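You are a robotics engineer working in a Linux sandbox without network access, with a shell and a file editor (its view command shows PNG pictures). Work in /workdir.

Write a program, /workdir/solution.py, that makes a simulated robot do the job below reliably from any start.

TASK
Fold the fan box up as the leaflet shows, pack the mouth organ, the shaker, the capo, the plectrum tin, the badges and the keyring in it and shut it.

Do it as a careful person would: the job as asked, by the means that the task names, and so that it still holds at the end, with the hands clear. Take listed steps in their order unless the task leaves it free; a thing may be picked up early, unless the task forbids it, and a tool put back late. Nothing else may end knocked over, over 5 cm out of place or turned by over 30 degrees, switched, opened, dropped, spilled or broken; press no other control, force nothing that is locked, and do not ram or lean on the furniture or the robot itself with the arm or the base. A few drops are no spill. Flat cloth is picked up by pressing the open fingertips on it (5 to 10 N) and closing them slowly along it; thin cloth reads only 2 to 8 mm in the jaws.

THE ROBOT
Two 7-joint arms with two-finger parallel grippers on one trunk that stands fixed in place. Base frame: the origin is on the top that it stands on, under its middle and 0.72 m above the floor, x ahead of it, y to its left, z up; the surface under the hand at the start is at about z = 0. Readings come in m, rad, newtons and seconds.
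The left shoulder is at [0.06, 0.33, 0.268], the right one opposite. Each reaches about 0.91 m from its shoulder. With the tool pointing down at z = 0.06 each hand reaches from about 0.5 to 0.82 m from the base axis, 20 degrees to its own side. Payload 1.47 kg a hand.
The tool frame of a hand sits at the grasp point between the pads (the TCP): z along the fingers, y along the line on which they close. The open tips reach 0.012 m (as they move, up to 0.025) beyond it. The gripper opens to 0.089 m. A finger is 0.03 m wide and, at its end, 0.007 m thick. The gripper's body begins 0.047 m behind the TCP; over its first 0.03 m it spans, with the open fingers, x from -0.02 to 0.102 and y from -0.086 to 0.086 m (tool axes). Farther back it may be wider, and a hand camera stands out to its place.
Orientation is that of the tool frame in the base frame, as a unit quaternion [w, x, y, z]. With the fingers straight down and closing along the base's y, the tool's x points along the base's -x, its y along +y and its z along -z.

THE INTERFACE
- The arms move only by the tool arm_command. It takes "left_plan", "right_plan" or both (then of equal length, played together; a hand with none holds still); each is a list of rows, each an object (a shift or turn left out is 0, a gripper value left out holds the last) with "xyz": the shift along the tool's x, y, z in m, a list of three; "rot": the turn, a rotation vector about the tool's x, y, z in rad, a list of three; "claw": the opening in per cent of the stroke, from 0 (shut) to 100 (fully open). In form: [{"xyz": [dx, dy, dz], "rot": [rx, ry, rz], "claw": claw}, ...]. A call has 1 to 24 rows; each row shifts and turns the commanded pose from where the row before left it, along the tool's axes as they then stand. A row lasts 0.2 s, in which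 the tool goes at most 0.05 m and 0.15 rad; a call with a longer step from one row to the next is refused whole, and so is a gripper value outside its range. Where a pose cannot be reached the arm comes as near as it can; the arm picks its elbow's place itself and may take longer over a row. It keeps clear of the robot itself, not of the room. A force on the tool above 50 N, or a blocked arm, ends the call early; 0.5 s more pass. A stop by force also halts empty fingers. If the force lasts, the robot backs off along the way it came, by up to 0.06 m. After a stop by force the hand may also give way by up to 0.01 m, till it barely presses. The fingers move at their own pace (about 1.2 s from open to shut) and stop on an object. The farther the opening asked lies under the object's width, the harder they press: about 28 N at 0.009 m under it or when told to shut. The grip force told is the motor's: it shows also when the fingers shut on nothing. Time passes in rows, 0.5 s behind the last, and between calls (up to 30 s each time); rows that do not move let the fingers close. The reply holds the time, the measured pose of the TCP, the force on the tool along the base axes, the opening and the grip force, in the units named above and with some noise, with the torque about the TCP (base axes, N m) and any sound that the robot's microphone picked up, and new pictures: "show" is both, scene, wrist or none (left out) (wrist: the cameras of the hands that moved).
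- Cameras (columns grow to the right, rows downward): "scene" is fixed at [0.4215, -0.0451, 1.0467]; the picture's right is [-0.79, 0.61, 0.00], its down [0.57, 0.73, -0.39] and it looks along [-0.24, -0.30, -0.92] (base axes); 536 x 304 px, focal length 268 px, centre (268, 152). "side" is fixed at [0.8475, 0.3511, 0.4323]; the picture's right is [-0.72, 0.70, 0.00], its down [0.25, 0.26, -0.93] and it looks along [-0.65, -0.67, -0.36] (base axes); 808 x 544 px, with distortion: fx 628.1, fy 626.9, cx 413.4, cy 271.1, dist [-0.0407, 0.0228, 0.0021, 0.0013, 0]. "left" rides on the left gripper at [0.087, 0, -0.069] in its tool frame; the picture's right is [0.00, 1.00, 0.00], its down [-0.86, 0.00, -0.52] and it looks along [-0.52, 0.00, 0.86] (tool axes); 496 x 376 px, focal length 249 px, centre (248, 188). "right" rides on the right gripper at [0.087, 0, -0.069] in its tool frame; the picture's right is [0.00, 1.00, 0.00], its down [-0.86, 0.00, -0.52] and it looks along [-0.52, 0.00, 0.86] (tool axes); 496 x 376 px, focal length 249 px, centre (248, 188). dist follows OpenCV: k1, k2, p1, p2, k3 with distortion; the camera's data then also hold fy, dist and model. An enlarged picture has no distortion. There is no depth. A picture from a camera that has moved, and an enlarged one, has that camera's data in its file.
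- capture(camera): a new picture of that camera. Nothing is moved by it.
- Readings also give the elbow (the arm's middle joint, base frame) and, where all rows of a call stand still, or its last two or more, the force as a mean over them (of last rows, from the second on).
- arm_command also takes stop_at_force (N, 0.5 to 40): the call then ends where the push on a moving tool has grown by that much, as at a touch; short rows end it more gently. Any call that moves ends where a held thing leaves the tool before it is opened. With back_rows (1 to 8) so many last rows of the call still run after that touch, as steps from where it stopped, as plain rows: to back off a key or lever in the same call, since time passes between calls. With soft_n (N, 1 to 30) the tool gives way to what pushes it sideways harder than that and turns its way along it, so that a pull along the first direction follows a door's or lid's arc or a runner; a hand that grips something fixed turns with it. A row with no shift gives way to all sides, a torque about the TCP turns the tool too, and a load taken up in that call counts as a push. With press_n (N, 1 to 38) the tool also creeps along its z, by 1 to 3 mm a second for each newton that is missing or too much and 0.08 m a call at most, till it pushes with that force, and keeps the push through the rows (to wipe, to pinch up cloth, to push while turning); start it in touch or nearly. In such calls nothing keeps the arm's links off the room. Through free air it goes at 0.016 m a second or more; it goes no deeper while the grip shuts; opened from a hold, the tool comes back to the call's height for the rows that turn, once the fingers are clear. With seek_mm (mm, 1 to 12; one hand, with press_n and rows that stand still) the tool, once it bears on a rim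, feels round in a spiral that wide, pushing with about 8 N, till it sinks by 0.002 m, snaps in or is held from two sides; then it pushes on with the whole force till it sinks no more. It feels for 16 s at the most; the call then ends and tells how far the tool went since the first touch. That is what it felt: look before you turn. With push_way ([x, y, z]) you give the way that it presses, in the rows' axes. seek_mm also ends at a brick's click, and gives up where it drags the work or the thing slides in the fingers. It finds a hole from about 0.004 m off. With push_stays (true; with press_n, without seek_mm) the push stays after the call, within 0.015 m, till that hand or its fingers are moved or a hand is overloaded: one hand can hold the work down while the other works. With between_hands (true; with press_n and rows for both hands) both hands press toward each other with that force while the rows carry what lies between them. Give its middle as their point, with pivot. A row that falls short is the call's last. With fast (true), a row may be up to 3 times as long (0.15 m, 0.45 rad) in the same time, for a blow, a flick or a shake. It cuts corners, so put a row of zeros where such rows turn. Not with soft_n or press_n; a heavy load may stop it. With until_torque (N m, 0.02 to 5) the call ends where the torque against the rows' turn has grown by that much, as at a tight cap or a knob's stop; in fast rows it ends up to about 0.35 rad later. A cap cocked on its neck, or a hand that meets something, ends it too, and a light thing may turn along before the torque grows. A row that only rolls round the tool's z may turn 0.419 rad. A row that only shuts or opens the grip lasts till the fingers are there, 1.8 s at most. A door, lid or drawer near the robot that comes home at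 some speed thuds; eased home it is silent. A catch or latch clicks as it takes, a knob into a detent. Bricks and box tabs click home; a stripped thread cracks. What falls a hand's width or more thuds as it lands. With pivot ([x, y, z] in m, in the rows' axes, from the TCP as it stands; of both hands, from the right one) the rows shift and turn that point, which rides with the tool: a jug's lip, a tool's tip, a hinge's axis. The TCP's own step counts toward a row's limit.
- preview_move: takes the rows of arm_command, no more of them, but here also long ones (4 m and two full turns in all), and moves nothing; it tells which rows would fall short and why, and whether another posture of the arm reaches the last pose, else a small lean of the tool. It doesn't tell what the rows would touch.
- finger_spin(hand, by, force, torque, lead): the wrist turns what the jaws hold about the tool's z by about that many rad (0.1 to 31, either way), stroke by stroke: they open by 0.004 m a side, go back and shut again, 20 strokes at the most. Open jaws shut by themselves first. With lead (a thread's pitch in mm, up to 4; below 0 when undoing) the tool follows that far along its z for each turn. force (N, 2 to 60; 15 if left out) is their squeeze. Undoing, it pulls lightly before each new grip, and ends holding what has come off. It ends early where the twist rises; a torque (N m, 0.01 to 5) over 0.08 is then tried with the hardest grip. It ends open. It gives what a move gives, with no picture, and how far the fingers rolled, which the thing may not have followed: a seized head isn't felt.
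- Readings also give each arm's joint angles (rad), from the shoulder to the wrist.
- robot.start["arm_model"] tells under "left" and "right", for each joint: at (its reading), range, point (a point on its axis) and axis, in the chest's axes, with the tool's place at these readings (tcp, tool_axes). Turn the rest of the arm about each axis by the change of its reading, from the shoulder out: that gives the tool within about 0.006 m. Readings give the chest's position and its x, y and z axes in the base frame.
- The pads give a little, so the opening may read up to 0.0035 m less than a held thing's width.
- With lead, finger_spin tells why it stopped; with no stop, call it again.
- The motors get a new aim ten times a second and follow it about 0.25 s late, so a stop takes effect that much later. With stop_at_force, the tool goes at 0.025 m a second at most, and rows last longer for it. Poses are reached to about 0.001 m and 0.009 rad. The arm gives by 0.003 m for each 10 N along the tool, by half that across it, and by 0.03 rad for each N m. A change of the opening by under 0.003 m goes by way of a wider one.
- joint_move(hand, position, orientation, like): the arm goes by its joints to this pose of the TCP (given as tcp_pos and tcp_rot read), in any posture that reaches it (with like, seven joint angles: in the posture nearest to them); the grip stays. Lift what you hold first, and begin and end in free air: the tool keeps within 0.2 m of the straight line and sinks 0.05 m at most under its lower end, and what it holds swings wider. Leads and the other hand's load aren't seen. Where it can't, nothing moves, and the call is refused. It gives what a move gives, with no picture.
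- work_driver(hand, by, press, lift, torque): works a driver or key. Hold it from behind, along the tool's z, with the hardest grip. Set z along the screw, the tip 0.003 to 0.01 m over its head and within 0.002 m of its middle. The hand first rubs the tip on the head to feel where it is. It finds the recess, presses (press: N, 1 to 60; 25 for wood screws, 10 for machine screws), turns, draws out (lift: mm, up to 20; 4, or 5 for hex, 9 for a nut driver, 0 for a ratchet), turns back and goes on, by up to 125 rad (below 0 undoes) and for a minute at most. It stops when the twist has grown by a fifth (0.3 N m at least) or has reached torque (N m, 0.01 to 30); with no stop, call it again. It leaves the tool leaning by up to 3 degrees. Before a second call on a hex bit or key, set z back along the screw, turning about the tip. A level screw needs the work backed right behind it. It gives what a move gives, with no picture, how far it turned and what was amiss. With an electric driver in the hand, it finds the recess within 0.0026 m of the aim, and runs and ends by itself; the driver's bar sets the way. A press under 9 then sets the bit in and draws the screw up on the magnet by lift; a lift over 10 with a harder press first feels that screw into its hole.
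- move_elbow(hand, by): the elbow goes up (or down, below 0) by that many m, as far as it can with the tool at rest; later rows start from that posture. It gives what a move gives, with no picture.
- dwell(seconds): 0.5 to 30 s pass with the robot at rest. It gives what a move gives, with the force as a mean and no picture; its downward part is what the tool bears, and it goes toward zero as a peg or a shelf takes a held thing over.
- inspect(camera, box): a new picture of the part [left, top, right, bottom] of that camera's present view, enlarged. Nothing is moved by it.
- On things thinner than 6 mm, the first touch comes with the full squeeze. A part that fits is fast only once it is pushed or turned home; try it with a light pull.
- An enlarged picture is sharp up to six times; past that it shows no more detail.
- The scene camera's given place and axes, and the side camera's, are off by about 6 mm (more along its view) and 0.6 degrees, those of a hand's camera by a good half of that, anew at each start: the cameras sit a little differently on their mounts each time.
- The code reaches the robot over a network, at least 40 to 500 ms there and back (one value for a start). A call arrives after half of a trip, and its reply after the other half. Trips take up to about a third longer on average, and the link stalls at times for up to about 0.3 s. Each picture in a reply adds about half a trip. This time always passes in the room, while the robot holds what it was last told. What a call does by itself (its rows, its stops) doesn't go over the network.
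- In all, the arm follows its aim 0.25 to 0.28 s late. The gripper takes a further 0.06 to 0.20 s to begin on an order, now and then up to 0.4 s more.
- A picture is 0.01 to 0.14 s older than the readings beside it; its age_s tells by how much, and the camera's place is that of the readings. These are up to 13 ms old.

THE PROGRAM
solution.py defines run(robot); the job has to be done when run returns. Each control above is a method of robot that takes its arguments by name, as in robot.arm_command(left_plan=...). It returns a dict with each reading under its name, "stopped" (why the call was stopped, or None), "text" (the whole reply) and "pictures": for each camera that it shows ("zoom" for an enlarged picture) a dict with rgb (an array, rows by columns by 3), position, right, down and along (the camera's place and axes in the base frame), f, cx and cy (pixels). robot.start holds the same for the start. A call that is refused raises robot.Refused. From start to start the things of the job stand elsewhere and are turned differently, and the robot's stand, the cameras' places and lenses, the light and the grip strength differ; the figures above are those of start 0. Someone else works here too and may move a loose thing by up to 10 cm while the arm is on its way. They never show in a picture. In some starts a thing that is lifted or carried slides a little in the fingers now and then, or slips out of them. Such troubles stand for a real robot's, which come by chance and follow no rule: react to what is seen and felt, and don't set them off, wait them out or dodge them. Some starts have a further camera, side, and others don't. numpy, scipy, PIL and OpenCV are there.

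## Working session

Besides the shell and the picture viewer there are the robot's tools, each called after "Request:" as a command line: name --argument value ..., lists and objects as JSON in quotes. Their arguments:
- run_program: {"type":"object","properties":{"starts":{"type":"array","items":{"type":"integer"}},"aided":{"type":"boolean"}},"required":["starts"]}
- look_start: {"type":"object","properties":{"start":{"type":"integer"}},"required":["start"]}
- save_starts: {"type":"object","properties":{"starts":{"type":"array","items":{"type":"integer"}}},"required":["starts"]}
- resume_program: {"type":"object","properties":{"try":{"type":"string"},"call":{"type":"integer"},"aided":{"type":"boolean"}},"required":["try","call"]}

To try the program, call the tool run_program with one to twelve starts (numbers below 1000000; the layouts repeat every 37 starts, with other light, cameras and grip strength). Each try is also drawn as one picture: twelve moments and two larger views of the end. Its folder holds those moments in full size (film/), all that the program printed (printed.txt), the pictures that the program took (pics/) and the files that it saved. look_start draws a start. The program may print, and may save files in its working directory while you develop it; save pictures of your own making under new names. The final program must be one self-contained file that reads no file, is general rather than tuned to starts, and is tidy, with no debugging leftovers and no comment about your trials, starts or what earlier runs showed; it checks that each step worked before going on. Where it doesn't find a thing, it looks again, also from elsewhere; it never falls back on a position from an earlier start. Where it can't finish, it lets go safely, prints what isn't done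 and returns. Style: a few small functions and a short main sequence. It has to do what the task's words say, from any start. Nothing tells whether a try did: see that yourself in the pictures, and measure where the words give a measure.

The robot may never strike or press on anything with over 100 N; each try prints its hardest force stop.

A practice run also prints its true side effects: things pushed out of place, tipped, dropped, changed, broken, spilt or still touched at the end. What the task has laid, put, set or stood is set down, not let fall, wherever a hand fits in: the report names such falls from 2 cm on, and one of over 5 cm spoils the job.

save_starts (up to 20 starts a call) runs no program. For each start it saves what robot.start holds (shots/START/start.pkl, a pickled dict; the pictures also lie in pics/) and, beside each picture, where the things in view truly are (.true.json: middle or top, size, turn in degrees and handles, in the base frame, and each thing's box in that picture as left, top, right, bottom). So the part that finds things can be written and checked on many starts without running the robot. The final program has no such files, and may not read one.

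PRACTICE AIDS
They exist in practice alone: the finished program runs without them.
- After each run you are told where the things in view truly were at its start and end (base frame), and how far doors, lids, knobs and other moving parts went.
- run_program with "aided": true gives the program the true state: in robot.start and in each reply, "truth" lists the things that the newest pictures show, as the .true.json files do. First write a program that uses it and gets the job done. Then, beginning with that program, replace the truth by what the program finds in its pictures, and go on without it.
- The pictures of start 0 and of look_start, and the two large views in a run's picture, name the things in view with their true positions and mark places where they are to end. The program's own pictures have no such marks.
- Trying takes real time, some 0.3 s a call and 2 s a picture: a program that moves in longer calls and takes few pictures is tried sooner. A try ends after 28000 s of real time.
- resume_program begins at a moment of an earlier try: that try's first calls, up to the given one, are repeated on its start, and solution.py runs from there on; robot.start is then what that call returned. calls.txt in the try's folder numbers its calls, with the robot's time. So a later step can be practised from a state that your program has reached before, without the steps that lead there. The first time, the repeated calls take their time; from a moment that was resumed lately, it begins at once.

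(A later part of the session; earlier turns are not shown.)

```bash
cd /workdir; ls; ls dev runs; cat mk.sh; cat dev/core.py
```

```text
dev
last.sh
mk.sh
montage.py
pics
runs
shots
solution.py
start0
tab.py
tab2.py
dev:
aid.py
core.py
e1.py
e2.py
e3.py
e4.py
e5.py
e6.py
e7.py
e8.py
lib0.py
t_reach.py
t_rect.py

runs:
002_start0
003_start4
004_start17
005_start17
006_start17
007_start17
008_start17
009_start17
010_start11
011_start11
012_start0
013_start11
014_start11
015_start11
#!/bin/bash
cd /workdir; cat "$@" > solution.py
import numpy as np
import cv2
from scipy.spatial.transform import Rotation
from scipy.optimize import least_squares
from collections import namedtuple

HANDS = ('left', 'right')
X, Y, Z = np.eye(3)
OPEN = 0.0888
Pose = namedtuple('Pose', 'p R o')


class Trouble(Exception):
    """A step that could not be done."""


# ---------------------------------------------------------------- geometry

def unit(v):
    return np.asarray(v, float) / np.linalg.norm(v)


def turn(axis, degrees):
    return Rotation.from_rotvec(unit(axis) * np.radians(degrees)).as_matrix()


def rotvec(R):
    return Rotation.from_matrix(R).as_rotvec()


def sin(degrees):
    return np.sin(np.radians(degrees))


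def cos(degrees):
    return np.cos(np.radians(degrees))


def down(camera_side, lean_to=X, lean=0):
    """Fingers down, the hand camera on the given side, the hand leaning toward lean_to."""
    R = np.column_stack([unit(camera_side), np.cross(-Z, unit(camera_side)), -Z])
    return turn(np.cross(Z, lean_to), lean) @ R


def tip(o):
    """How far the fingertips reach beyond the TCP at opening o."""
    return np.sqrt(0.055 ** 2 - (o / 2 - 0.009) ** 2) - 0.02974


def tips_at(point, R, o=0.0, pad=None):
    """The pose with the lowest fingertip corner at the point's height. The middle between the
    tips lies over the point or, with pad, the gripping edge of the finger on that side."""
    side = 0 if pad is None else np.sign(R[:, 1] @ pad)
    p = point - R @ [0, side * o / 2, tip(o)]
    p[2] = point[2] - (R[2, 2] * tip(o) - abs(R[2, 0]) * 0.014 - abs(R[2, 1]) * (o / 2 + 0.006))
    return Pose(p, R, o)


class Frame:
    """A place and a turn on the desk."""

    def __init__(self, x, y, yaw):
        self.c, self.yaw, self.R = np.array([x, y, 0.0]), yaw, turn(Z, yaw)

    def point(self, p):
        return np.asarray(p) @ self.R.T + self.c

    def local(self, p):
        return (np.asarray(p) - self.c) @ self.R

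    def pose(self, pose):
        return Pose(self.point(pose.p), self.R @ pose.R, pose.o)

    def __repr__(self):
        return '(%.4f, %.4f, %.1f deg)' % (self.c[0], self.c[1], self.yaw)


# ---------------------------------------------------------------- arm model

class ArmModel:
    """Kinematics of one arm and balls that enclose it, for many postures at once."""

    def __init__(self, start, hand):
        model, chest = start['arm_model'][hand], np.array(start['chest position'])
        self.q0, (self.low, self.high) = np.array(model['at']), np.array(model['range']).T
        self.points, self.axes = np.array(model['point']) + chest, np.array([unit(a) for a in model['axis']])
        self.tcp, self.R0 = np.array(model['tcp']) + chest, np.array(model['tool_axes']).T
        self.cross = np.array([np.cross(a, np.eye(3)).T for a in self.axes])
        self.foot = self.points[0] * [1, 1, 0]

    def forward(self, q):
        R, t = np.tile(np.eye(3), (len(q), 1, 1)), np.zeros((len(q), 3))
        points, axes = [], []
        for point, axis, K, a in zip(self.points, self.axes, self.cross, (q - self.q0).T[:, :, None, None]):
            points.append(R @ point + t)
            axes.append(R @ axis)
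            R = R @ (np.eye(3) + np.sin(a) * K + (1 - np.cos(a)) * (K @ K))
            t = points[-1] - R @ point
        return R @ self.tcp + t, R @ self.R0, np.stack(points, 1), np.stack(axes, 1)

    def natural(self, p, R):
        """Elbow-up postures near the given poses, from which to solve."""
        wrist = p - 0.2 * R[:, :, 2] - self.foot
        q = np.tile([0, 0.2, 0, 2.0, 0, 0.9, 0], (len(p), 1))
        q[:, 0] = np.sign(self.axes[0, 2]) * np.arctan2(wrist[:, 1], wrist[:, 0])
        _, now, _, axes = self.forward(q)
        d = now.transpose(0, 2, 1) @ R
        q[:, 6] = np.arctan2(d[:, 1, 0] - d[:, 0, 1], d[:, 0, 0] + d[:, 1, 1]) * np.sign(axes[0, 6] @ now[0, :, 2])
        return np.clip(q, self.low, self.high)

    def solve(self, p, R, q, rounds):
        """Postures for the poses, and how much room each has to its limits (below 0: not reached)."""
        for _ in range(rounds):
            x, now, points, axes = self.forward(q)
            error = np.hstack([p - x, 0.3 * rotvec(R @ now.transpose(0, 2, 1))])
            size = np.linalg.norm(error, axis=1, keepdims=True)
            J = np.concatenate([np.cross(axes, x[:, None] - points), 0.3 * axes], 2)
            JJ = J.transpose(0, 2, 1) @ J
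            step = J @ np.linalg.solve(JJ + 1e-4 * np.eye(6), (error * np.minimum(1, 0.15 / (size + 1e-9)))[..., None])
            q = np.clip(q + step[..., 0], self.low, self.high)
        to_limit = np.minimum(q - self.low, self.high - q).min(1)
        room = np.minimum(0.2 * (to_limit - 0.04), np.sqrt(np.linalg.eigvalsh(JJ)[:, 0].clip(0)) - 0.025)
        return q, np.where(size[:, 0] < 0.001, room, -0.02 - size[:, 0])

    def balls(self, q, o):
        """Centres and radii; the first HAND_BALLS belong to the hand."""
        x, R, points, _ = self.forward(q)
        local = np.tile(HAND[:, :3], (len(q), 1, 1))
        local[:, :4, 1] += np.outer(o, [0.5, -0.5, 0.37, -0.37])
        shoulder, elbow, wrist = points[:, 1], points[:, 3], points[:, 5]
        arm = [wrist + (elbow - wrist) * t for t in (0, 0.25, 0.5, 0.75, 1)]
        arm += [elbow + (shoulder - elbow) * t for t in (0.33, 0.67)]
        centres = np.concatenate([x[:, None] + local @ R.transpose(0, 2, 1), np.stack(arm, 1)], 1)
        return centres, np.r_[HAND[:, 3], 0.07, 0.065, 0.06, 0.07, 0.085, 0.08, 0.08]

    def column(self):
        return np.array([[*self.foot[:2], z, r] for z, r in ((0.02, 0.062), (0.08, 0.052), (0.14, 0.052), (0.2, 0.06), (0.27, 0.085))])


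HAND = np.array([[0, 0.005, 0, 0.018], [0, -0.005, 0, 0.018], [0, 0.03, -0.05, 0.025], [0, -0.03, -0.05, 0.025],
                 [0, 0.022, -0.08, 0.035], [0, -0.022, -0.08, 0.035], [0.087, 0, -0.069, 0.026], [-0.045, 0, -0.1, 0.026],
                 [0, 0, -0.125, 0.048], [0, 0, -0.17, 0.047], [0, 0, -0.215, 0.048], [0, 0, -0.26, 0.052]])
MAST = np.array([[0, 0, 0.03, 0.06], [0, 0, 0.08, 0.055], [0.05, 0, 0.11, 0.035]]
                + [[0.03 - 0.2 * (z - 0.12), 0, z, 0.028] for z in np.arange(0.15, 0.8, 0.04)])


def gap(centres, radii, others, other_radii):
    """The least distance between two sets of balls, over their last axis."""
    d = np.linalg.norm(centres[..., :, None, :] - others[..., None, :, :], axis=-1)
    return (d - radii[:, None] - other_radii).min((-1, -2))


Plan = namedtuple('Plan', 'hand index q room')


class Planner:
    """Chooses among ways of doing a move the one that leaves the arms most room."""
    ENOUGH = 0.035

    def __init__(self, start):
        self.arms = {hand: ArmModel(start, hand) for hand in HANDS}
        self.things = np.zeros((0, 4))

    def rate(self, hand, paths):
        """For equally long lists of poses: first postures, room, and the balls along each."""
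        arm, other = self.arms[hand], self.arms[other_hand(hand)]
        fixed, own = np.vstack([MAST, other.column(), self.things]), arm.column()
        q, first, room, swept = None, None, np.inf, []
        for poses in zip(*paths):
            p, R, o = (np.array(v) for v in zip(*poses))
            q, free = arm.solve(p, R, arm.natural(p, R), 14) if q is None else arm.solve(p, R, q, 6)
            first = q if first is None else first
            centres, radii = arm.balls(q, o)
            n = len(HAND) + 1
            room = np.minimum(np.minimum(room, free), np.minimum(gap(centres, radii, fixed[:, :3], fixed[:, 3]),
                                                                 gap(centres[:, :n], radii[:n], own[:, :3], own[:, 3]) - 0.01))
            swept.append(centres)
        return first, room, np.concatenate(swept, 1), np.tile(radii, len(swept))

    def alone(self, paths, costs=0.0, hands=HANDS):
        best = []
        for hand in hands:
            q, room, _, _ = self.rate(hand, paths)
            score = np.minimum(room, self.ENOUGH) + 0.02 * room - costs
            best.append((score.max(), Plan(hand, score.argmax(), q[score.argmax()], room[score.argmax()])))
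        return max(best, key=lambda b: b[0])[1]

    def together(self, work, hold, costs=0.0):
        """The best working path for one hand with a holding path for the other; costs[work, hold]."""
        best, costs = [], costs + np.zeros((len(work), len(hold)))
        for hand in HANDS:
            qw, room_w, balls_w, radii_w = self.rate(hand, work)
            qh, room_h, balls_h, radii_h = self.rate(other_hand(hand), hold)
            room = np.minimum.outer(room_w, room_h)
            for i in np.flatnonzero(room_w > -0.02):
                j = (room_h > -0.02) & np.isfinite(costs[i])
                room[i, j] = np.minimum(room[i, j], gap(balls_h[j], radii_h, balls_w[i], radii_w))
            score = np.minimum(room, self.ENOUGH) + 0.02 * room - costs
            i, j = np.unravel_index(score.argmax(), score.shape)
            best.append((score[i, j], Plan(hand, i, qw[i], room[i, j]), Plan(other_hand(hand), j, qh[j], room[i, j])))
        return max(best, key=lambda b: b[0])[1:]


def other_hand(hand):
    return HANDS[hand == 'left']


# ---------------------------------------------------------------- moving

class Arms:
    """Moves the hands through poses in the base frame and keeps the newest readings."""
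    TRAVEL = 0.19

    def __init__(self, robot):
        self.robot, self.reading, self.planner = robot, robot.start, Planner(robot.start)
        self.aim = {hand: self.pose(hand) for hand in HANDS}
        self.parked = set()

    def call(self, control, **arguments):
        reply = getattr(self.robot, control)(**arguments)
        if 'left_tcp_pos' in reply:
            self.reading = reply
        return reply

    def pose(self, hand):
        w, x, y, z = self.reading[hand + '_tcp_rot']
        return Pose(np.array(self.reading[hand + '_tcp_pos']), Rotation.from_quat([x, y, z, w]).as_matrix(),
                    self.reading[hand + '_opening'])

    def force(self, hand, seconds=0):
        if seconds:
            self.call('dwell', seconds=seconds)
        return np.array(self.reading[hand + '_wrist_force'])

    def rows(self, hand, poses, step, rest):
        rows, ends, now = [], [], self.aim[hand]
        for pose in poses:
            w = rotvec(now.R.T @ pose.R)
            n = max(1, int(np.ceil(max(np.linalg.norm(pose.p - now.p) / step, np.linalg.norm(w) / 0.13) - 1e-6)))
            part, shift = Rotation.from_rotvec(w / n).as_matrix(), (pose.p - now.p) / n
            for _ in range(n):
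                rows.append({'xyz': (now.R.T @ shift).tolist(), 'rot': (w / n).tolist()})
                if pose.o is not None and pose.o != now.o:
                    rows[-1]['claw'] = float(np.clip(100 * pose.o / OPEN, 0, 100))
                now = Pose(now.p + shift, now.R @ part, now.o if pose.o is None else pose.o)
                ends.append(now)
        return rows + [{'xyz': [0, 0, 0]}] * rest, ends + [now] * rest

    def move(self, hand, poses, step=0.03, rest=0, **options):
        """Goes through the poses; returns why it stopped early, if it did."""
        poses = [poses] if isinstance(poses, Pose) else list(poses)
        rows, ends = self.rows(hand, poses, step, rest)
        for k in range(0, len(rows), 24):
            reply = self.call('arm_command', **{hand + '_plan': rows[k:k + 24]}, **options)
            self.aim[hand] = ends[:k + 24][-1]
            short = np.linalg.norm(self.pose(hand).p - self.aim[hand].p) > 0.022
            if reply['stopped'] or short:
                self.aim[hand] = self.pose(hand)._replace(o=None)
                log('  stop', hand, reply['stopped'] or [l for l in reply['text'].split('\n') if 'short' in l])
                return reply['stopped'] or 'fell short'
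        self.parked.discard(hand)

    def go(self, hand, poses, **options):
        """A move that has to reach its end."""
        poses = [poses] if isinstance(poses, Pose) else list(poses)
        why = self.move(hand, poses, **options)
        if why and 'left the tool' in why and len(poses) == 1:
            why = self.move(hand, poses, **options)
        if why:
            raise Trouble('the %s hand was stopped (%s)' % (hand, why))

    def shift(self, hand, by, **options):
        self.go(hand, self.aim[hand]._replace(p=self.aim[hand].p + by), **options)

    def grip(self, hand, o):
        self.call('arm_command', **{hand + '_plan': [{'claw': float(np.clip(100 * o / OPEN, 0, 100))}]})
        self.aim[hand] = self.aim[hand]._replace(o=o)
        return self.reading[hand + '_opening']

    def rise(self, hand, z=TRAVEL):
        if self.aim[hand].p[2] < z - 0.002:
            self.shift(hand, Z * (z - self.aim[hand].p[2]), step=0.04)

    def swing(self, hand, pose, like):
        """By the joints, through free air."""
        x, y, z, w = Rotation.from_matrix(pose.R).as_quat().tolist()
        reply = self.call('joint_move', hand=hand, position=pose.p.tolist(), orientation=[w, x, y, z], like=like.tolist())
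        self.parked.discard(hand)
        self.aim[hand] = pose._replace(o=self.aim[hand].o)
        if reply['stopped']:
            self.aim[hand] = self.pose(hand)._replace(o=None)
            raise Trouble('the %s hand was stopped (%s)' % (hand, reply['stopped']))

    def over(self, plan, pose, z=TRAVEL):
        """Brings the hand above the pose, in the planned posture and with the pose's opening."""
        above = pose._replace(p=np.r_[pose.p[:2], max(z, pose.p[2])])
        q, _ = self.planner.arms[plan.hand].solve(above.p[None], above.R[None], plan.q[None], 8)
        self.rise(plan.hand, z)
        self.swing(plan.hand, above, q[0])
        if pose.o is not None and pose.o != self.aim[plan.hand].o:
            self.grip(plan.hand, pose.o)

    def park(self, hand):
        if hand not in self.parked:
            side = 1 if hand == 'left' else -1
            arm, p = self.planner.arms[hand], np.array([[0.25, side * 0.58, 0.32]])
            q = np.array([self.reading[hand + '_joint angles']])
            R = down(turn(Z, side * 53) @ X)[None]
            like, _ = arm.solve(p, R, arm.natural(p, R), 14)
            like[0, 6] = q[0, 6]
            self.rise(hand)
            self.swing(hand, Pose(p[0], arm.forward(like)[1][0], None), like[0])
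            self.parked.add(hand)

    def press(self, hand, pose, newtons):
        """Sets the fingertips down at the pose and leaves them pressing."""
        self.go(hand, pose._replace(p=pose.p + 0.008 * Z))
        self.go(hand, pose._replace(p=pose.p + 0.001 * Z), step=0.003)
        self.call('arm_command', **{hand + '_plan': [{'xyz': [0, 0, 0]}] * 8}, press_n=newtons, push_stays=True,
                  push_way=(pose.R.T @ -Z).tolist())
        self.aim[hand] = self.pose(hand)._replace(o=pose.o)
        return self.force(hand)[2]
```

```bash
cd /workdir; cat dev/aid.py; cat dev/e8.py; cat dev/lib0.py; cat dev/e7.py
```

```text
from PIL import Image
np.set_printoptions(suppress=True, precision=4, linewidth=200)
_LOG = []
def log(*a):
    s = ' '.join(str(x) for x in a); print(s)
TRUTH = {}
def note(reply):
    for t in reply.get('truth', []) or []: TRUTH[t['name']] = t
    return reply
def true_box():
    t = TRUTH['fan box']; return Frame(t['centre'][0], t['centre'][1], t['yaw'])
def true_frame(arms):
    """truth frame with the yaw refined from the pivots"""
    TRUTH.clear(); note(arms.call('capture', camera='scene'))
    f = true_box(); loc = {'right side': (0.0965, 0), 'left side': (-0.0965, 0), 'front wall': (0, -0.0915), 'back wall': (0, 0.0915)}
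    return f
def angles():
    return {k[8:]: t['now'] for k, t in TRUTH.items() if k.startswith('fan box ') and abs(t.get('now', 0)) > 0.4}
def peek(arms, tag, p=None, half=0.22, cam='side'):
    TRUTH.clear(); c = SIDE.get(cam)
    if p is None or c is None:
        r = note(arms.call('capture', camera=cam)); pic = r['pictures'][cam]
    else:
        d = np.array(p) - c['position']; z = d @ c['along']
        u, v = c['cx'] + c['f'] * (d @ c['right']) / z, c['cy'] + c['f'] * (d @ c['down']) / z
        r = c['f'] * half / z; H, W = c['rgb'].shape[:2]
        r = note(arms.call('inspect', camera=cam, box=[int(max(0, u - r)), int(max(0, v - r * H / W)), int(min(W, u + r)), int(min(H, v + r * H / W))])); pic = r['pictures']['zoom']
    Image.fromarray(pic['rgb']).save('%04d_%s.png' % (arms.reading['time'], tag))
    t = TRUTH.get('fan box', {})
    log('  ', tag, t.get('centre'), t.get('yaw'), t.get('tilt'), angles())
SIDE = {}
def begin(robot):
    arms = Arms(robot); note(robot.start)
    for cam in ('side', 'scene'):
        try: SIDE[cam] = robot.start['pictures'].get(cam) or note(arms.call('capture', camera=cam))['pictures'][cam]
        except robot.Refused: pass
    return arms
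def state(arms, hand, tag, f=None):
    e = (arms.pose(hand).p - arms.aim[hand].p) * 1000; F = arms.force(hand)
    if f is not None: e, F = e @ f.R, F @ f.R
    log('  ', tag, hand[0], 't%.0f' % arms.reading['time'], 'e', e.round(1), 'F', F.round(1), 'o', arms.reading[hand + '_opening'])
def run(robot):
    arms = begin(robot); f = true_box()
    for h in HANDS: arms.park(h)
    pose = f.pose(tips_at(np.array([0, 0, 0.003]), down(-Y, -Y, 20)))
    plan = arms.planner.alone([[pose]], hands=['right']); log(plan)
    arms.over(plan, pose)
    log(arms.press('right', pose, 25)); log(arms.reading['text'])
    state(arms, 'right', 'pressed'); log(arms.pose('right').p - pose.p)
    arms.force('right', 2); state(arms, 'right', 'later')
    arms.move('left', arms.aim['left']._replace(p=arms.aim['left'].p + 0.02 * Z)); state(arms, 'right', 'other moved')
    arms.move('right', arms.aim['right']._replace(p=arms.aim['right'].p + 0.05 * Z)); state(arms, 'right', 'up')
    log(arms.reading['text'][-300:])
import numpy as np, time
from scipy.spatial.transform import Rotation as Rot
from PIL import Image
np.set_printoptions(suppress=True, precision=4, linewidth=200)
HANDS = ('left', 'right')
def unit(v):
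    v = np.asarray(v, float); return v / np.linalg.norm(v)
def rot(v): return Rot.from_rotvec(v).as_matrix()
def rotvec(R): return Rot.from_matrix(R).as_rotvec()
def Rz(a): return rot([0, 0, a])
def tool(z, y):
    z = unit(z); y = np.asarray(y, float); y = unit(y - z * (y @ z))
    return np.column_stack([np.cross(y, z), y, z])
def toolx(z, x):
    z = unit(z); x = np.asarray(x, float); x = unit(x - z * (x @ z))
    return np.column_stack([x, np.cross(z, x), z])
def quat2R(q): return Rot.from_quat([q[1], q[2], q[3], q[0]]).as_matrix()
def R2quat(R):
    q = Rot.from_matrix(R).as_quat(); return [float(q[3]), float(q[0]), float(q[1]), float(q[2])]
class Bot:
    def __init__(s, robot):
        s.r = robot; s.last = robot.start; s.truth = {}; s.n = 0
        s.note(robot.start); s.cmd = {h: s.pose(h) for h in HANDS}
    def note(s, rep):
        if 'left_tcp_pos' in rep: s.last = rep
        for t in rep.get('truth', []) or []: s.truth[t['name']] = t
        return rep
    def pose(s, h): return np.array(s.last[h + '_tcp_pos']), quat2R(s.last[h + '_tcp_rot'])
    def force(s, h): return np.array(s.last[h + '_wrist_force'])
    def sync(s, h=None):
        for k in ([h] if h else HANDS): s.cmd[k] = s.pose(k)
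    def go(s, left=None, right=None, step=0.03, turn=0.12, wait=0, **kw):
        """left/right: list of (p,R,claw) waypoints of equal length"""
        W = {h: w for h, w in (('left', left), ('right', right)) if w is not None}
        W = {h: (w if isinstance(w, list) else [w]) for h, w in W.items()}
        rows = {h: [] for h in W}; cur = dict(s.cmd)
        for i in range(len(next(iter(W.values())))):
            n = 1
            for h in W:
                p, R = W[h][i][:2]
                n = max(n, int(np.ceil(np.linalg.norm(p - cur[h][0]) / step - 1e-6)), int(np.ceil(np.linalg.norm(rotvec(cur[h][1].T @ R)) / turn - 1e-6)))
            for h in W:
                p, R = W[h][i][:2]; p0, R0 = cur[h]; w = rotvec(R0.T @ R) / n
                for k in range(n):
                    row = {'xyz': ((R0 @ rot(w * k)).T @ (p - p0) / n).tolist(), 'rot': w.tolist()}
                    if len(W[h][i]) > 2 and W[h][i][2] is not None: row['claw'] = float(W[h][i][2])
                    rows[h].append(row)
                cur[h] = (np.array(p, float), R)
        for h in W: rows[h] += [{'xyz': [0, 0, 0]}] * wait
        N = len(next(iter(rows.values())))
        for a in range(0, N, 24):
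            k2 = dict(kw)
            if a + 24 < N: k2.pop('show', None)
            rep = s.note(s.r.arm_command(**{h + '_plan': rows[h][a:a + 24] for h in W}, **k2))
            if rep['stopped']:
                print('STOP', rep['stopped'][:75])
                for h in W: s.sync(h)
                if 'held thing left' in rep['stopped'] and len(next(iter(W.values()))) == 1:
                    return s.go(left, right, step, turn, wait, **kw)
                return rep
        for h in W: s.cmd[h] = cur[h]
        return rep
    def jm(s, h, p, R, like=None):
        kw = {} if like is None else {'like': list(map(float, like))}
        rep = s.note(s.r.joint_move(hand=h, position=list(map(float, p)), orientation=R2quat(R), **kw))
        s.cmd[h] = (np.array(p, float), R)
        return rep
    def snap(s, cam, name=None, box=None):
        rep = s.r.capture(camera=cam) if box is None else s.r.inspect(camera=cam, box=[int(b) for b in box])
        s.note(rep)
        pic = rep['pictures'][cam if box is None else 'zoom']
        if name: Image.fromarray(pic['rgb']).save(name + '.png')
        return pic
    def zoom_at(s, cam, p, half, name):
        c = s.r.start['pictures'][cam] if not hasattr(s, 'cams') else s.cams[cam]
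        d = np.array(p) - c['position']; z = d @ c['along']
        u, v = c['cx'] + c['f'] * (d @ c['right']) / z, c['cy'] + c['f'] * (d @ c['down']) / z
        r = c['f'] * half / z; H, Wd = c['rgb'].shape[:2]
        return s.snap(cam, name, [max(0, u - r), max(0, v - r * H / Wd), min(Wd, u + r), min(H, v + r * H / Wd)])
    def angles(s):
        return {k[8:]: t['now'] for k, t in s.truth.items() if k.startswith('fan box ') and 'now' in t}
    def boxframe(s):
        t = s.truth['fan box']; c = np.array(t['centre']); c[2] = 0
        return c, Rz(np.radians(t['yaw']))
    def st(s, tag='', hs=HANDS):
        print(tag, 't=%.1f' % s.last['time'], *[f"{h[0]}: p{s.pose(h)[0]} e{(s.pose(h)[0]-s.cmd[h][0])*1000} F{s.force(h)} o{s.last[h+'_opening']}" for h in hs])
def tip(o): return np.sqrt(0.055**2 - (o / 2 - 0.009)**2) - 0.02974
def claw(o): return float(np.clip(o / 0.0888 * 100, 0, 100))
def place(pt, R, local): return np.asarray(pt) - R @ np.asarray(local)
def look(b, tag, cam='side', p=None, half=0.13):
    b.truth = {k: v for k, v in b.truth.items() if k == 'fan box'}
    if p is None: b.snap(cam, tag)
    else: b.zoom_at(cam, p, half, tag)
    t = b.truth['fan box']
    print('   ', tag, t['centre'], t['yaw'], t['tilt'], b.angles())
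def skew(a): return np.array([[0,-a[2],a[1]],[a[2],0,-a[0]],[-a[1],a[0],0]])
class Kin:
    def __init__(s, start, h):
        m = start['arm_model'][h]; ch = np.array(start['chest position'])
        s.q0 = np.array(m['at']); s.lo, s.hi = np.array(m['range']).T
        s.pt = np.array(m['point']) + ch; s.ax = np.array([unit(a) for a in m['axis']])
        s.tcp = np.array(m['tcp']) + ch; s.R0 = np.array(m['tool_axes']).T
        s.K = np.array([skew(a) for a in s.ax]); s.K2 = s.K @ s.K
    def fk(s, q):
        R = np.eye(3); t = np.zeros(3); P = []; A = []
        d = q - s.q0
        for i in range(7):
            p = R @ s.pt[i] + t; P.append(p); A.append(R @ s.ax[i])
            R = R @ (np.eye(3) + np.sin(d[i]) * s.K[i] + (1 - np.cos(d[i])) * s.K2[i])
            t = p - R @ s.pt[i]
        return R @ s.tcp + t, R @ s.R0, np.array(P), np.array(A)
    def ik(s, p, R, q, iters=60, margin=0.03):
        q = np.array(q, float)
        for it in range(iters):
            x, Rx, P, A = s.fk(q)
            e = np.r_[p - x, 0.3 * rotvec(R @ Rx.T)]
            n = np.linalg.norm(e)
            if n < 3e-4: return q, True
            J = np.vstack([np.cross(A, x - P).T, 0.3 * A.T])
            free = np.ones(7)
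            for _ in range(2):
                Jf = J * free
                dq = Jf.T @ np.linalg.solve(Jf @ Jf.T + 1e-4 * np.eye(6), e * min(1, 0.1 / n))
                blocked = ((q <= s.lo + margin) & (dq < 0)) | ((q >= s.hi - margin) & (dq > 0))
                if not blocked.any(): break
                free[blocked] = 0
            q = np.clip(q + dq, s.lo + margin, s.hi - margin)
        return q, False
    def seed(s, p, R):
        """natural elbow-up posture"""
        sg = np.sign(s.ax[0][2]); w = p - R[:, 2] * 0.2
        az = np.arctan2(w[1] - s.pt[0][1], w[0] - s.pt[0][0])
        q = np.array([sg * az, 0.2, 0, 2.0, 0, 0.9, 0])
        x, Rx, P, A = s.fk(q)
        v = Rx.T @ R
        q[6] = np.arctan2(v[1, 0] - v[0, 1], v[0, 0] + v[1, 1]) * np.sign(A[6] @ Rx[:, 2])
        return np.clip(q, s.lo + 0.05, s.hi - 0.05)
    def natural(s, p, R): return s.ik(p, R, s.seed(p, R))
def _jn(s, h, p, R, claw=None):
    if not hasattr(s, 'kin'): s.kin = {k: Kin(s.r.start, k) for k in HANDS}
    q, ok = s.kin[h].natural(p, R)
    rep = s.jm(h, p, R, like=q)
    if not ok or rep['stopped']: print('jn', h, ok, q, 'got', np.array(rep[h + '_joint angles']), rep['stopped'])
    return rep
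Bot.jn = _jn
def meanF(b, h, sec=1.0):
    b.note(b.r.dwell(seconds=sec)); return b.force(h)
def low(R, o):
    return min((R @ [sx * 0.014, sy * y, tip(o)])[2] for sx in (-1, 1) for sy in (-1, 1) for y in (o / 2, o / 2 + 0.006))
def tipat(pt, R, o, side=0):
    """pose with the tip centre (or a pad's tip) over pt and the lowest corner at pt's height"""
    p = place(pt, R, [0, side * o / 2, tip(o)]); p[2] = pt[2] - low(R, o)
    return (p, R, claw(o))
def look(b, tag, cam='side', p=None, half=0.13):
    b.truth = {k: v for k, v in b.truth.items() if k == 'fan box'}
    if p is None: b.snap(cam, tag)
    else: b.zoom_at(cam, p, half, tag)
    t = b.truth['fan box']
    print('   ', tag, t['centre'], t['yaw'], t['tilt'], {k: v for k, v in b.angles().items() if abs(v) > 0.25})
Z = np.array([0, 0, 1.0])
def rad(a): return np.radians(a)
def lean(R, d, deg):
    """lean the hand's body toward horizontal direction d"""
    return rot(np.cross(Z, unit(d)) * rad(deg)) @ R
def camto(y, d):
    """tool down, closing along +-y, camera on the side of d"""
    R = tool(-Z, y)
    return R if R[:, 0] @ d >= 0 else tool(-Z, -np.asarray(y))
def up(b, h, z=0.16, **kw):
    p, R = b.cmd[h]
    if p[2] < z: b.go(**{h: (np.r_[p[:2], z], R)}, **kw)
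def hover(b, h, pose, z=0.16):
    up(b, h, z); p, R = pose[:2]
    b.jn(h, np.r_[p[:2], max(z, p[2])], R)
def park(b, h):
    up(b, h); s = 1 if h == 'left' else -1
    b.jn(h, np.array([0.33, s * 0.42, 0.28]), tool(-Z, [0, 1, 0]))
def hold(b, h, pt, R, o=0.0, depth=0.009):
    hover(b, h, tipat(pt, R, o))
    b.go(**{h: tipat(pt + Z * 0.012, R, o)}, wait=2)
    b.go(**{h: tipat(pt - Z * depth, R, o)}, step=0.005)
def frame(b):
    b.snap('scene'); return b.boxframe()
def padat(pt, R, o, out):
    return tipat(pt, R, o, np.sign(R[:, 1] @ out))
def scoop(b, h, hinge, out, L, R, amax, o=0.05, push=0.0085, rin=0.012, back=None):
    at = lambda x, z: padat(hinge + out * x + Z * z, R, o, out)
    hover(b, h, at(L + 0.006, 0))
    b.go(**{h: at(L + 0.006, 0.01)}, wait=2)
    b.go(**{h: [at(L + 0.006, -0.0015), at(L - push, -0.0015)]}, step=0.004); b.st('edge', [h])
    def arc(a):
        A = rad(a); r = L - np.interp(a, [45, 80], [push, rin])
        return at(r * np.cos(A), r * np.sin(A) + np.interp(a, [90, 150], [-0.0015, 0.002]))
    b.go(**{h: [arc(k) for k in np.linspace(0, amax, int(amax / 8) + 2)[1:]]}); b.st('bent', [h])
    back = 0.63 * amax - 25 if back is None else back
    b.go(**{h: [arc(k) for k in np.linspace(amax, back, 7)[1:]]})
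    up(b, h)
def drag2(b, c1, yaw1, pts):
    c, B = b.boxframe(); B1 = Rz(yaw1); w = rotvec(B1 @ B.T)[2]; Rs = {}
    for h, pt in pts.items():
        Rs[h] = camto(B[:, 0], B[:, 1] * np.sign(pt[1])); hold(b, h, c + B @ pt, Rs[h], 0, depth=0.001)
    b.st('drag')
    W = {h: [tipat(c + (c1 - c) * t + Rz(w * t) @ B @ pt - Z * 0.001, Rz(w * t) @ Rs[h], 0) for t in np.linspace(0, 1, 21)[1:]] for h, pt in pts.items()}
    b.go(**W); b.st('drag')
    for h in pts: up(b, h)
def ear(b, h, hinge, out, inn, R, amax, r=0.04, z=0.015):
    """closed fingertips sweep an upright ear about its upright hinge"""
    def at(a):
        A = rad(a); d = out * np.cos(A) + inn * np.sin(A); n = inn * np.cos(A) - out * np.sin(A)
        ext = abs(n @ R[:, 0]) * 0.015 + abs(n @ R[:, 1]) * 0.008
        return tipat(hinge + d * r - n * (ext + 0.0015) + Z * z, R, 0)
    hover(b, h, at(-35)); b.go(**{h: at(-35)})
    b.go(**{h: [at(a) for a in np.linspace(-35, amax, 19)[1:]]}); b.st('ear', [h])
    b.go(**{h: [at(a) for a in np.linspace(amax, 55, 8)[1:]]})
    up(b, h, 0.1)
def prev(b, **T):
    plans = {}
    for h, (p, R) in T.items():
        p0, R0 = b.cmd[h]; plans[h + '_plan'] = [{'xyz': (R0.T @ (p - p0)).tolist(), 'rot': rotvec(R0.T @ R).tolist()}]
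    r = b.r.preview_move(**plans); return r
def run(robot):
    b = Bot(robot)
    c, B = b.boxframe(); X, Y, _ = B.T
    D = tool(-Z, [0, 1, 0])
    for p in ([0.3, 0, 0.05], [0.08, 0, 0.05], [0.12, 0.3, 0.05], [0.9, 0, 0.05]):
        r = prev(b, left=(np.array(p), D)); print({k: v for k, v in r.items()})
    hold(b, 'right', c - Y * 0.12, lean(camto(X, -Y), -Y, 10), depth=0.006); b.st('hold',['right'])
    R0 = camto(X, Y)
    for name, R, o, d in (('closed', R0, 0, 0.001), ('tiltx', lean(R0, X, 20), 0, 0.002), ('tilty', lean(R0, Y, 20), 0, 0.002), ('open', R0, 0.0888, 0.001)):
        p = c + Y * 0.04
        hold(b, 'left', p, R, o, d); f0 = B.T @ meanF(b, 'left'); z = b.pose('left')[0][2] + low(R, o)
        out = []
        for dy in (0.02, 0.04):
            b.go(left=tipat(p - Z * d + Y * dy, R, o), step=0.002); f = B.T @ b.force('left'); out.append(f)
        print(name, 'z %.4f' % z, f0.round(1), [f.round(1) for f in out])
        up(b, 'left', 0.07)
    look(b, 'a', 'scene')
    up(b, 'right'); up(b, 'left')
```

```bash
cd /workdir; python3 -c "
import json
t=json.load(open('shots/11/pics/'+sorted(__import__('os').listdir('shots/11/pics'))[-1]))
" ; ls shots/11/pics; python3 - <<'E'
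import json,glob
for f in sorted(glob.glob('/workdir/shots/11/pics/*.true.json'))[:2]:
    d=json.load(open(f)); print(f)
    for t in d['things']: print(t)
E
cat runs/015_start11/printed.txt | head -60; ls runs/003_start4/ runs/003_start4/pics
```

```text
000_left.json
000_left.png
000_left.true.json
000_right.json
000_right.png
000_right.true.json
000_scene.json
000_scene.png
000_scene.true.json
000_side.json
000_side.png
000_side.true.json
/workdir/shots/11/pics/000_left.true.json
{'name': 'fan box', 'centre': [0.255, 0.014, 0.002], 'size': [0.193, 0.183, 0.003], 'yaw': 9.0, 'tilt': 0, 'foot_top_z': [0.0, 0.003], 'box': [209, 0, 363, 31]}
{'name': 'mouth organ', 'centre': [0.225, -0.502, 0.019], 'size': [0.104, 0.03, 0.022], 'yaw': -3.0, 'tilt': 0, 'foot_top_z': [0.008, 0.03]}
{'name': 'fan box inside', 'top': [0.254, 0.016, 0.003], 'size': [0.166, 0.146], 'yaw': 9.0}
{'name': 'shaker', 'centre': [0.24, -0.343, 0.018], 'size': [0.07, 0.034, 0.02], 'yaw': -2.0, 'tilt': 0, 'foot_top_z': [0.008, 0.028]}
{'name': 'capo', 'centre': [0.232, -0.422, 0.017], 'size': [0.074, 0.032, 0.017], 'yaw': -7.0, 'tilt': 0, 'foot_top_z': [0.008, 0.025]}
{'name': 'plectrum tin', 'centre': [0.334, -0.512, 0.016], 'size': [0.06, 0.035, 0.016], 'yaw': -8.0, 'tilt': 0, 'foot_top_z': [0.008, 0.024]}
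{'name': 'badges', 'centre': [0.349, -0.353, 0.017], 'size': [0.048, 0.048, 0.018], 'yaw': -5.0, 'tilt': 0, 'foot_top_z': [0.008, 0.026]}
{'name': 'keyring', 'centre': [0.342, -0.433, 0.018], 'size': [0.046, 0.038, 0.019], 'yaw': -1.0, 'tilt': 0, 'foot_top_z': [0.008, 0.027]}
{'name': 'lead tester power switch', 'centre': [-0.075, -0.728, 0.122], 'handles': [[-0.078, -0.728, 0.127]], 'moves': 'turns', 'axis': [0.0, 1.0, 0.0], 'pivot': [-0.07, -0.728, 0.11], 'now': -0.0, 'shut_open': [0.0, 50.0]}
{'name': 'lead tester test button', 'centre': [-0.13, -0.8, 0.113], 'handles': [[-0.13, -0.8, 0.115]], 'moves': 'slides', 'axis': [0.0, 0.0, -1.0], 'now': -0.0, 'shut_open': [0.0, 0.002]}
{'name': 'fan box right front ear', 'centre': [0.394, -0.082, 0.002], 'handles': [[0.393, -0.105, 0.002]], 'moves': 'turns', 'axis': [-0.99, -0.16, 0.0], 'pivot': [0.39, -0.053, 0.002], 'now': -0.0, 'shut_open': [90.0, 0.0], 'box': [172, 33, 225, 77]}
{'name': 'fan box right side', 'centre': [0.375, 0.034, 0.002], 'moves': 'turns', 'axis': [0.16, -0.99, 0.0], 'pivot': [0.35, 0.03, 0.002], 'now': 0.0, 'shut_open': [90.0, 0.0], 'box': [217, 3, 361, 74]}
{'name': 'fan box right back ear', 'centre': [0.356, 0.149, 0.002], 'handles': [[0.349, 0.17, 0.002]], 'moves': 'turns', 'axis': [0.99, 0.16, 0.0], 'pivot': [0.362, 0.121, 0.002], 'now': 0.0, 'shut_open': [90.0, 0.0], 'box': [358, 0, 410, 49]}
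{'name': 'fan box front wall', 'centre': [0.273, -0.102, 0.002], 'moves': 'turns', 'axis': [-0.99, -0.16, 0.0], 'pivot': [0.269, -0.076, 0.002], 'now': -0.0, 'shut_open': [90.0, 0.0], 'box': [166, 0, 214, 39]}
{'name': 'fan box wall top', 'centre': [0.278, -0.13, 0.002], 'moves': 'turns', 'axis': [-0.99, -0.16, 0.0], 'pivot': [0.277, -0.126, 0.002], 'now': -0.0, 'shut_open': [90.0, 0.0], 'box': [160, 0, 174, 36]}
{'name': 'fan box inner wall', 'centre': [0.283, -0.158, 0.002], 'handles': [[0.285, -0.175, 0.002]], 'moves': 'turns', 'axis': [-0.99, -0.16, 0.0], 'pivot': [0.278, -0.133, 0.002], 'now': 0.0, 'shut_open': [90.0, 0.0], 'box': [116, 0, 169, 40]}
/workdir/shots/11/pics/000_right.true.json
{'name': 'fan box', 'centre': [0.255, 0.014, 0.002], 'size': [0.193, 0.183, 0.003], 'yaw': 9.0, 'tilt': 0, 'foot_top_z': [0.0, 0.003]}
{'name': 'mouth organ', 'centre': [0.225, -0.502, 0.019], 'size': [0.104, 0.03, 0.022], 'yaw': -3.0, 'tilt': 0, 'foot_top_z': [0.008, 0.03], 'box': [369, 182, 415, 242]}
{'name': 'fan box inside', 'top': [0.254, 0.016, 0.003], 'size': [0.166, 0.146], 'yaw': 9.0}
{'name': 'shaker', 'centre': [0.24, -0.343, 0.018], 'size': [0.07, 0.034, 0.02], 'yaw': -2.0, 'tilt': 0, 'foot_top_z': [0.008, 0.028], 'box': [461, 200, 496, 239]}
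{'name': 'capo', 'centre': [0.232, -0.422, 0.017], 'size': [0.074, 0.032, 0.017], 'yaw': -7.0, 'tilt': 0, 'foot_top_z': [0.008, 0.025], 'box': [414, 194, 461, 237]}
{'name': 'plectrum tin', 'centre': [0.334, -0.512, 0.016], 'size': [0.06, 0.035, 0.016], 'yaw': -8.0, 'tilt': 0, 'foot_top_z': [0.008, 0.024]}
{'name': 'badges', 'centre': [0.349, -0.353, 0.017], 'size': [0.048, 0.048, 0.018], 'yaw': -5.0, 'tilt': 0, 'foot_top_z': [0.008, 0.026], 'box': [433, 253, 466, 278]}
{'name': 'keyring', 'centre': [0.342, -0.433, 0.018], 'size': [0.046, 0.038, 0.019], 'yaw': -1.0, 'tilt': 0, 'foot_top_z': [0.008, 0.027], 'box': [393, 251, 426, 275]}
{'name': 'lead tester power switch', 'centre': [-0.075, -0.728, 0.122], 'handles': [[-0.078, -0.728, 0.127]], 'moves': 'turns', 'axis': [0.0, 1.0, 0.0], 'pivot': [-0.07, -0.728, 0.11], 'now': -0.0, 'shut_open': [0.0, 50.0]}
{'name': 'lead tester test button', 'centre': [-0.13, -0.8, 0.113], 'handles': [[-0.13, -0.8, 0.115]], 'moves': 'slides', 'axis': [0.0, 0.0, -1.0], 'now': -0.0, 'shut_open': [0.0, 0.002]}
{'name': 'fan box right front ear', 'centre': [0.394, -0.082, 0.002], 'handles': [[0.393, -0.105, 0.002]], 'moves': 'turns', 'axis': [-0.99, -0.16, 0.0], 'pivot': [0.39, -0.053, 0.002], 'now': -0.0, 'shut_open': [90.0, 0.0]}
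{'name': 'fan box right side', 'centre': [0.375, 0.034, 0.002], 'moves': 'turns', 'axis': [0.16, -0.99, 0.0], 'pivot': [0.35, 0.03, 0.002], 'now': 0.0, 'shut_open': [90.0, 0.0]}
{'name': 'fan box right back ear', 'centre': [0.356, 0.149, 0.002], 'handles': [[0.349, 0.17, 0.002]], 'moves': 'turns', 'axis': [0.99, 0.16, 0.0], 'pivot': [0.362, 0.121, 0.002], 'now': 0.0, 'shut_open': [90.0, 0.0]}
{'name': 'fan box front wall', 'centre': [0.273, -0.102, 0.002], 'moves': 'turns', 'axis': [-0.99, -0.16, 0.0], 'pivot': [0.269, -0.076, 0.002], 'now': -0.0, 'shut_open': [90.0, 0.0]}
{'name': 'fan box wall top', 'centre': [0.278, -0.13, 0.002], 'moves': 'turns', 'axis': [-0.99, -0.16, 0.0], 'pivot': [0.277, -0.126, 0.002], 'now': -0.0, 'shut_open': [90.0, 0.0]}
{'name': 'fan box inner wall', 'centre': [0.283, -0.158, 0.002], 'handles': [[0.285, -0.175, 0.002]], 'moves': 'turns', 'axis': [-0.99, -0.16, 0.0], 'pivot': [0.278, -0.133, 0.002], 'now': 0.0, 'shut_open': [90.0, 0.0]}
Plan(hand='right', index=np.int64(0), q=array([0.9564, 0.1022, 0.123 , 2.6536, 1.0853, 0.2222, 1.4436]), room=np.float64(0.01901313259338719))
26.3
time: 15.7
left_tcp_pos: [0.2512, 0.5795, 0.3199]
left_tcp_rot: [0.0, 0.745, -0.667, 0.0]
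left_wrist_force: [-0.1, -0.4, -0.4]
left_mean force: [-0.02, 0.01, 0.08]
left_ft_torque: [0.03, -0.01, 0.02]
left_opening: 0.0888
left_finger_force: 0.1
left_joint angles: [-0.859, -0.564, -0.044, 2.292, -0.024, 1.415, -2.354]
left_elbow: [-0.0166, 0.2458, 0.5435]
right_tcp_pos: [0.2571, 0.0067, 0.0304]
right_tcp_rot: [-0.113, 0.749, -0.639, -0.131]
right_wrist_force: [-6.0, -6.0, 26.3]
right_mean force: [-4.56, -5.95, 23.46]
right_still pressing with: 25
right_ft_torque: [-0.35, 0.1, 0.01]
right_opening: 0.0
right_finger_force: 21.7
right_joint angles: [1.443, 0.119, -0.36, 2.637, 1.159, 0.267, 1.395]
right_elbow: [0.0889, -0.2524, 0.5537]
right joints allow a turn about the tool's z of: [1.745, -4.363]
chest position: [0.0, 0.0002, 0.2679]
chest axes: [[1.0, 0.0, 0.0002], [0.0, 1.0, 0.0], [-0.0002, 0.0, 1.0]]
   pressed r t16 e [0. 0. 0.] F [-6.  -6.  26.3] o 0.0
[ 0.0008  0.001  -0.0004]
   later r t18 e [0. 0. 0.] F [-4.3 -5.4 25.6] o 0.0
   other moved r t20 e [0.  0.1 0. ] F [-4.5 -6.1 24.9] o 0.0
   up r t21 e [-0.6 -1.  -7.9] F [ 0.8 -0.1  1. ] o 0.0
right_finger_force: 17.9
right_joint angles: [1.428, -0.066, -0.4, 2.705, 0.714, 0.298, 1.772]
right_elbow: [0.0836, -0.3015, 0.5619]
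right joints allow a turn about the tool's z of: [1.222, -6.109]
chest position: [0.0, 0.0002, 0.2679]
chest axes: [[1.0, 0.0, 0.0], [0.0, 1.0, 0.0], [0.0, 0.0, 1.0]]
runs/003_start4/:
calls.txt
film
film.png
pics
printed.txt
solution.py
z0.png
z1.png
z2.png
z3.png
z4.png
z5.png
z6.png

runs/003_start4/pics:
000_left.json
000_left.png
000_right.json
000_right.png
000_scene.json
000_scene.png
000_side.json
000_side.png
001_zoom.json
001_zoom.png
002_zoom.json
002_zoom.png
003_zoom.json
003_zoom.png
004_zoom.json
004_zoom.png
005_zoom.json
005_zoom.png
006_zoom.json
006_zoom.png
007_zoom.json
007_zoom.png
```

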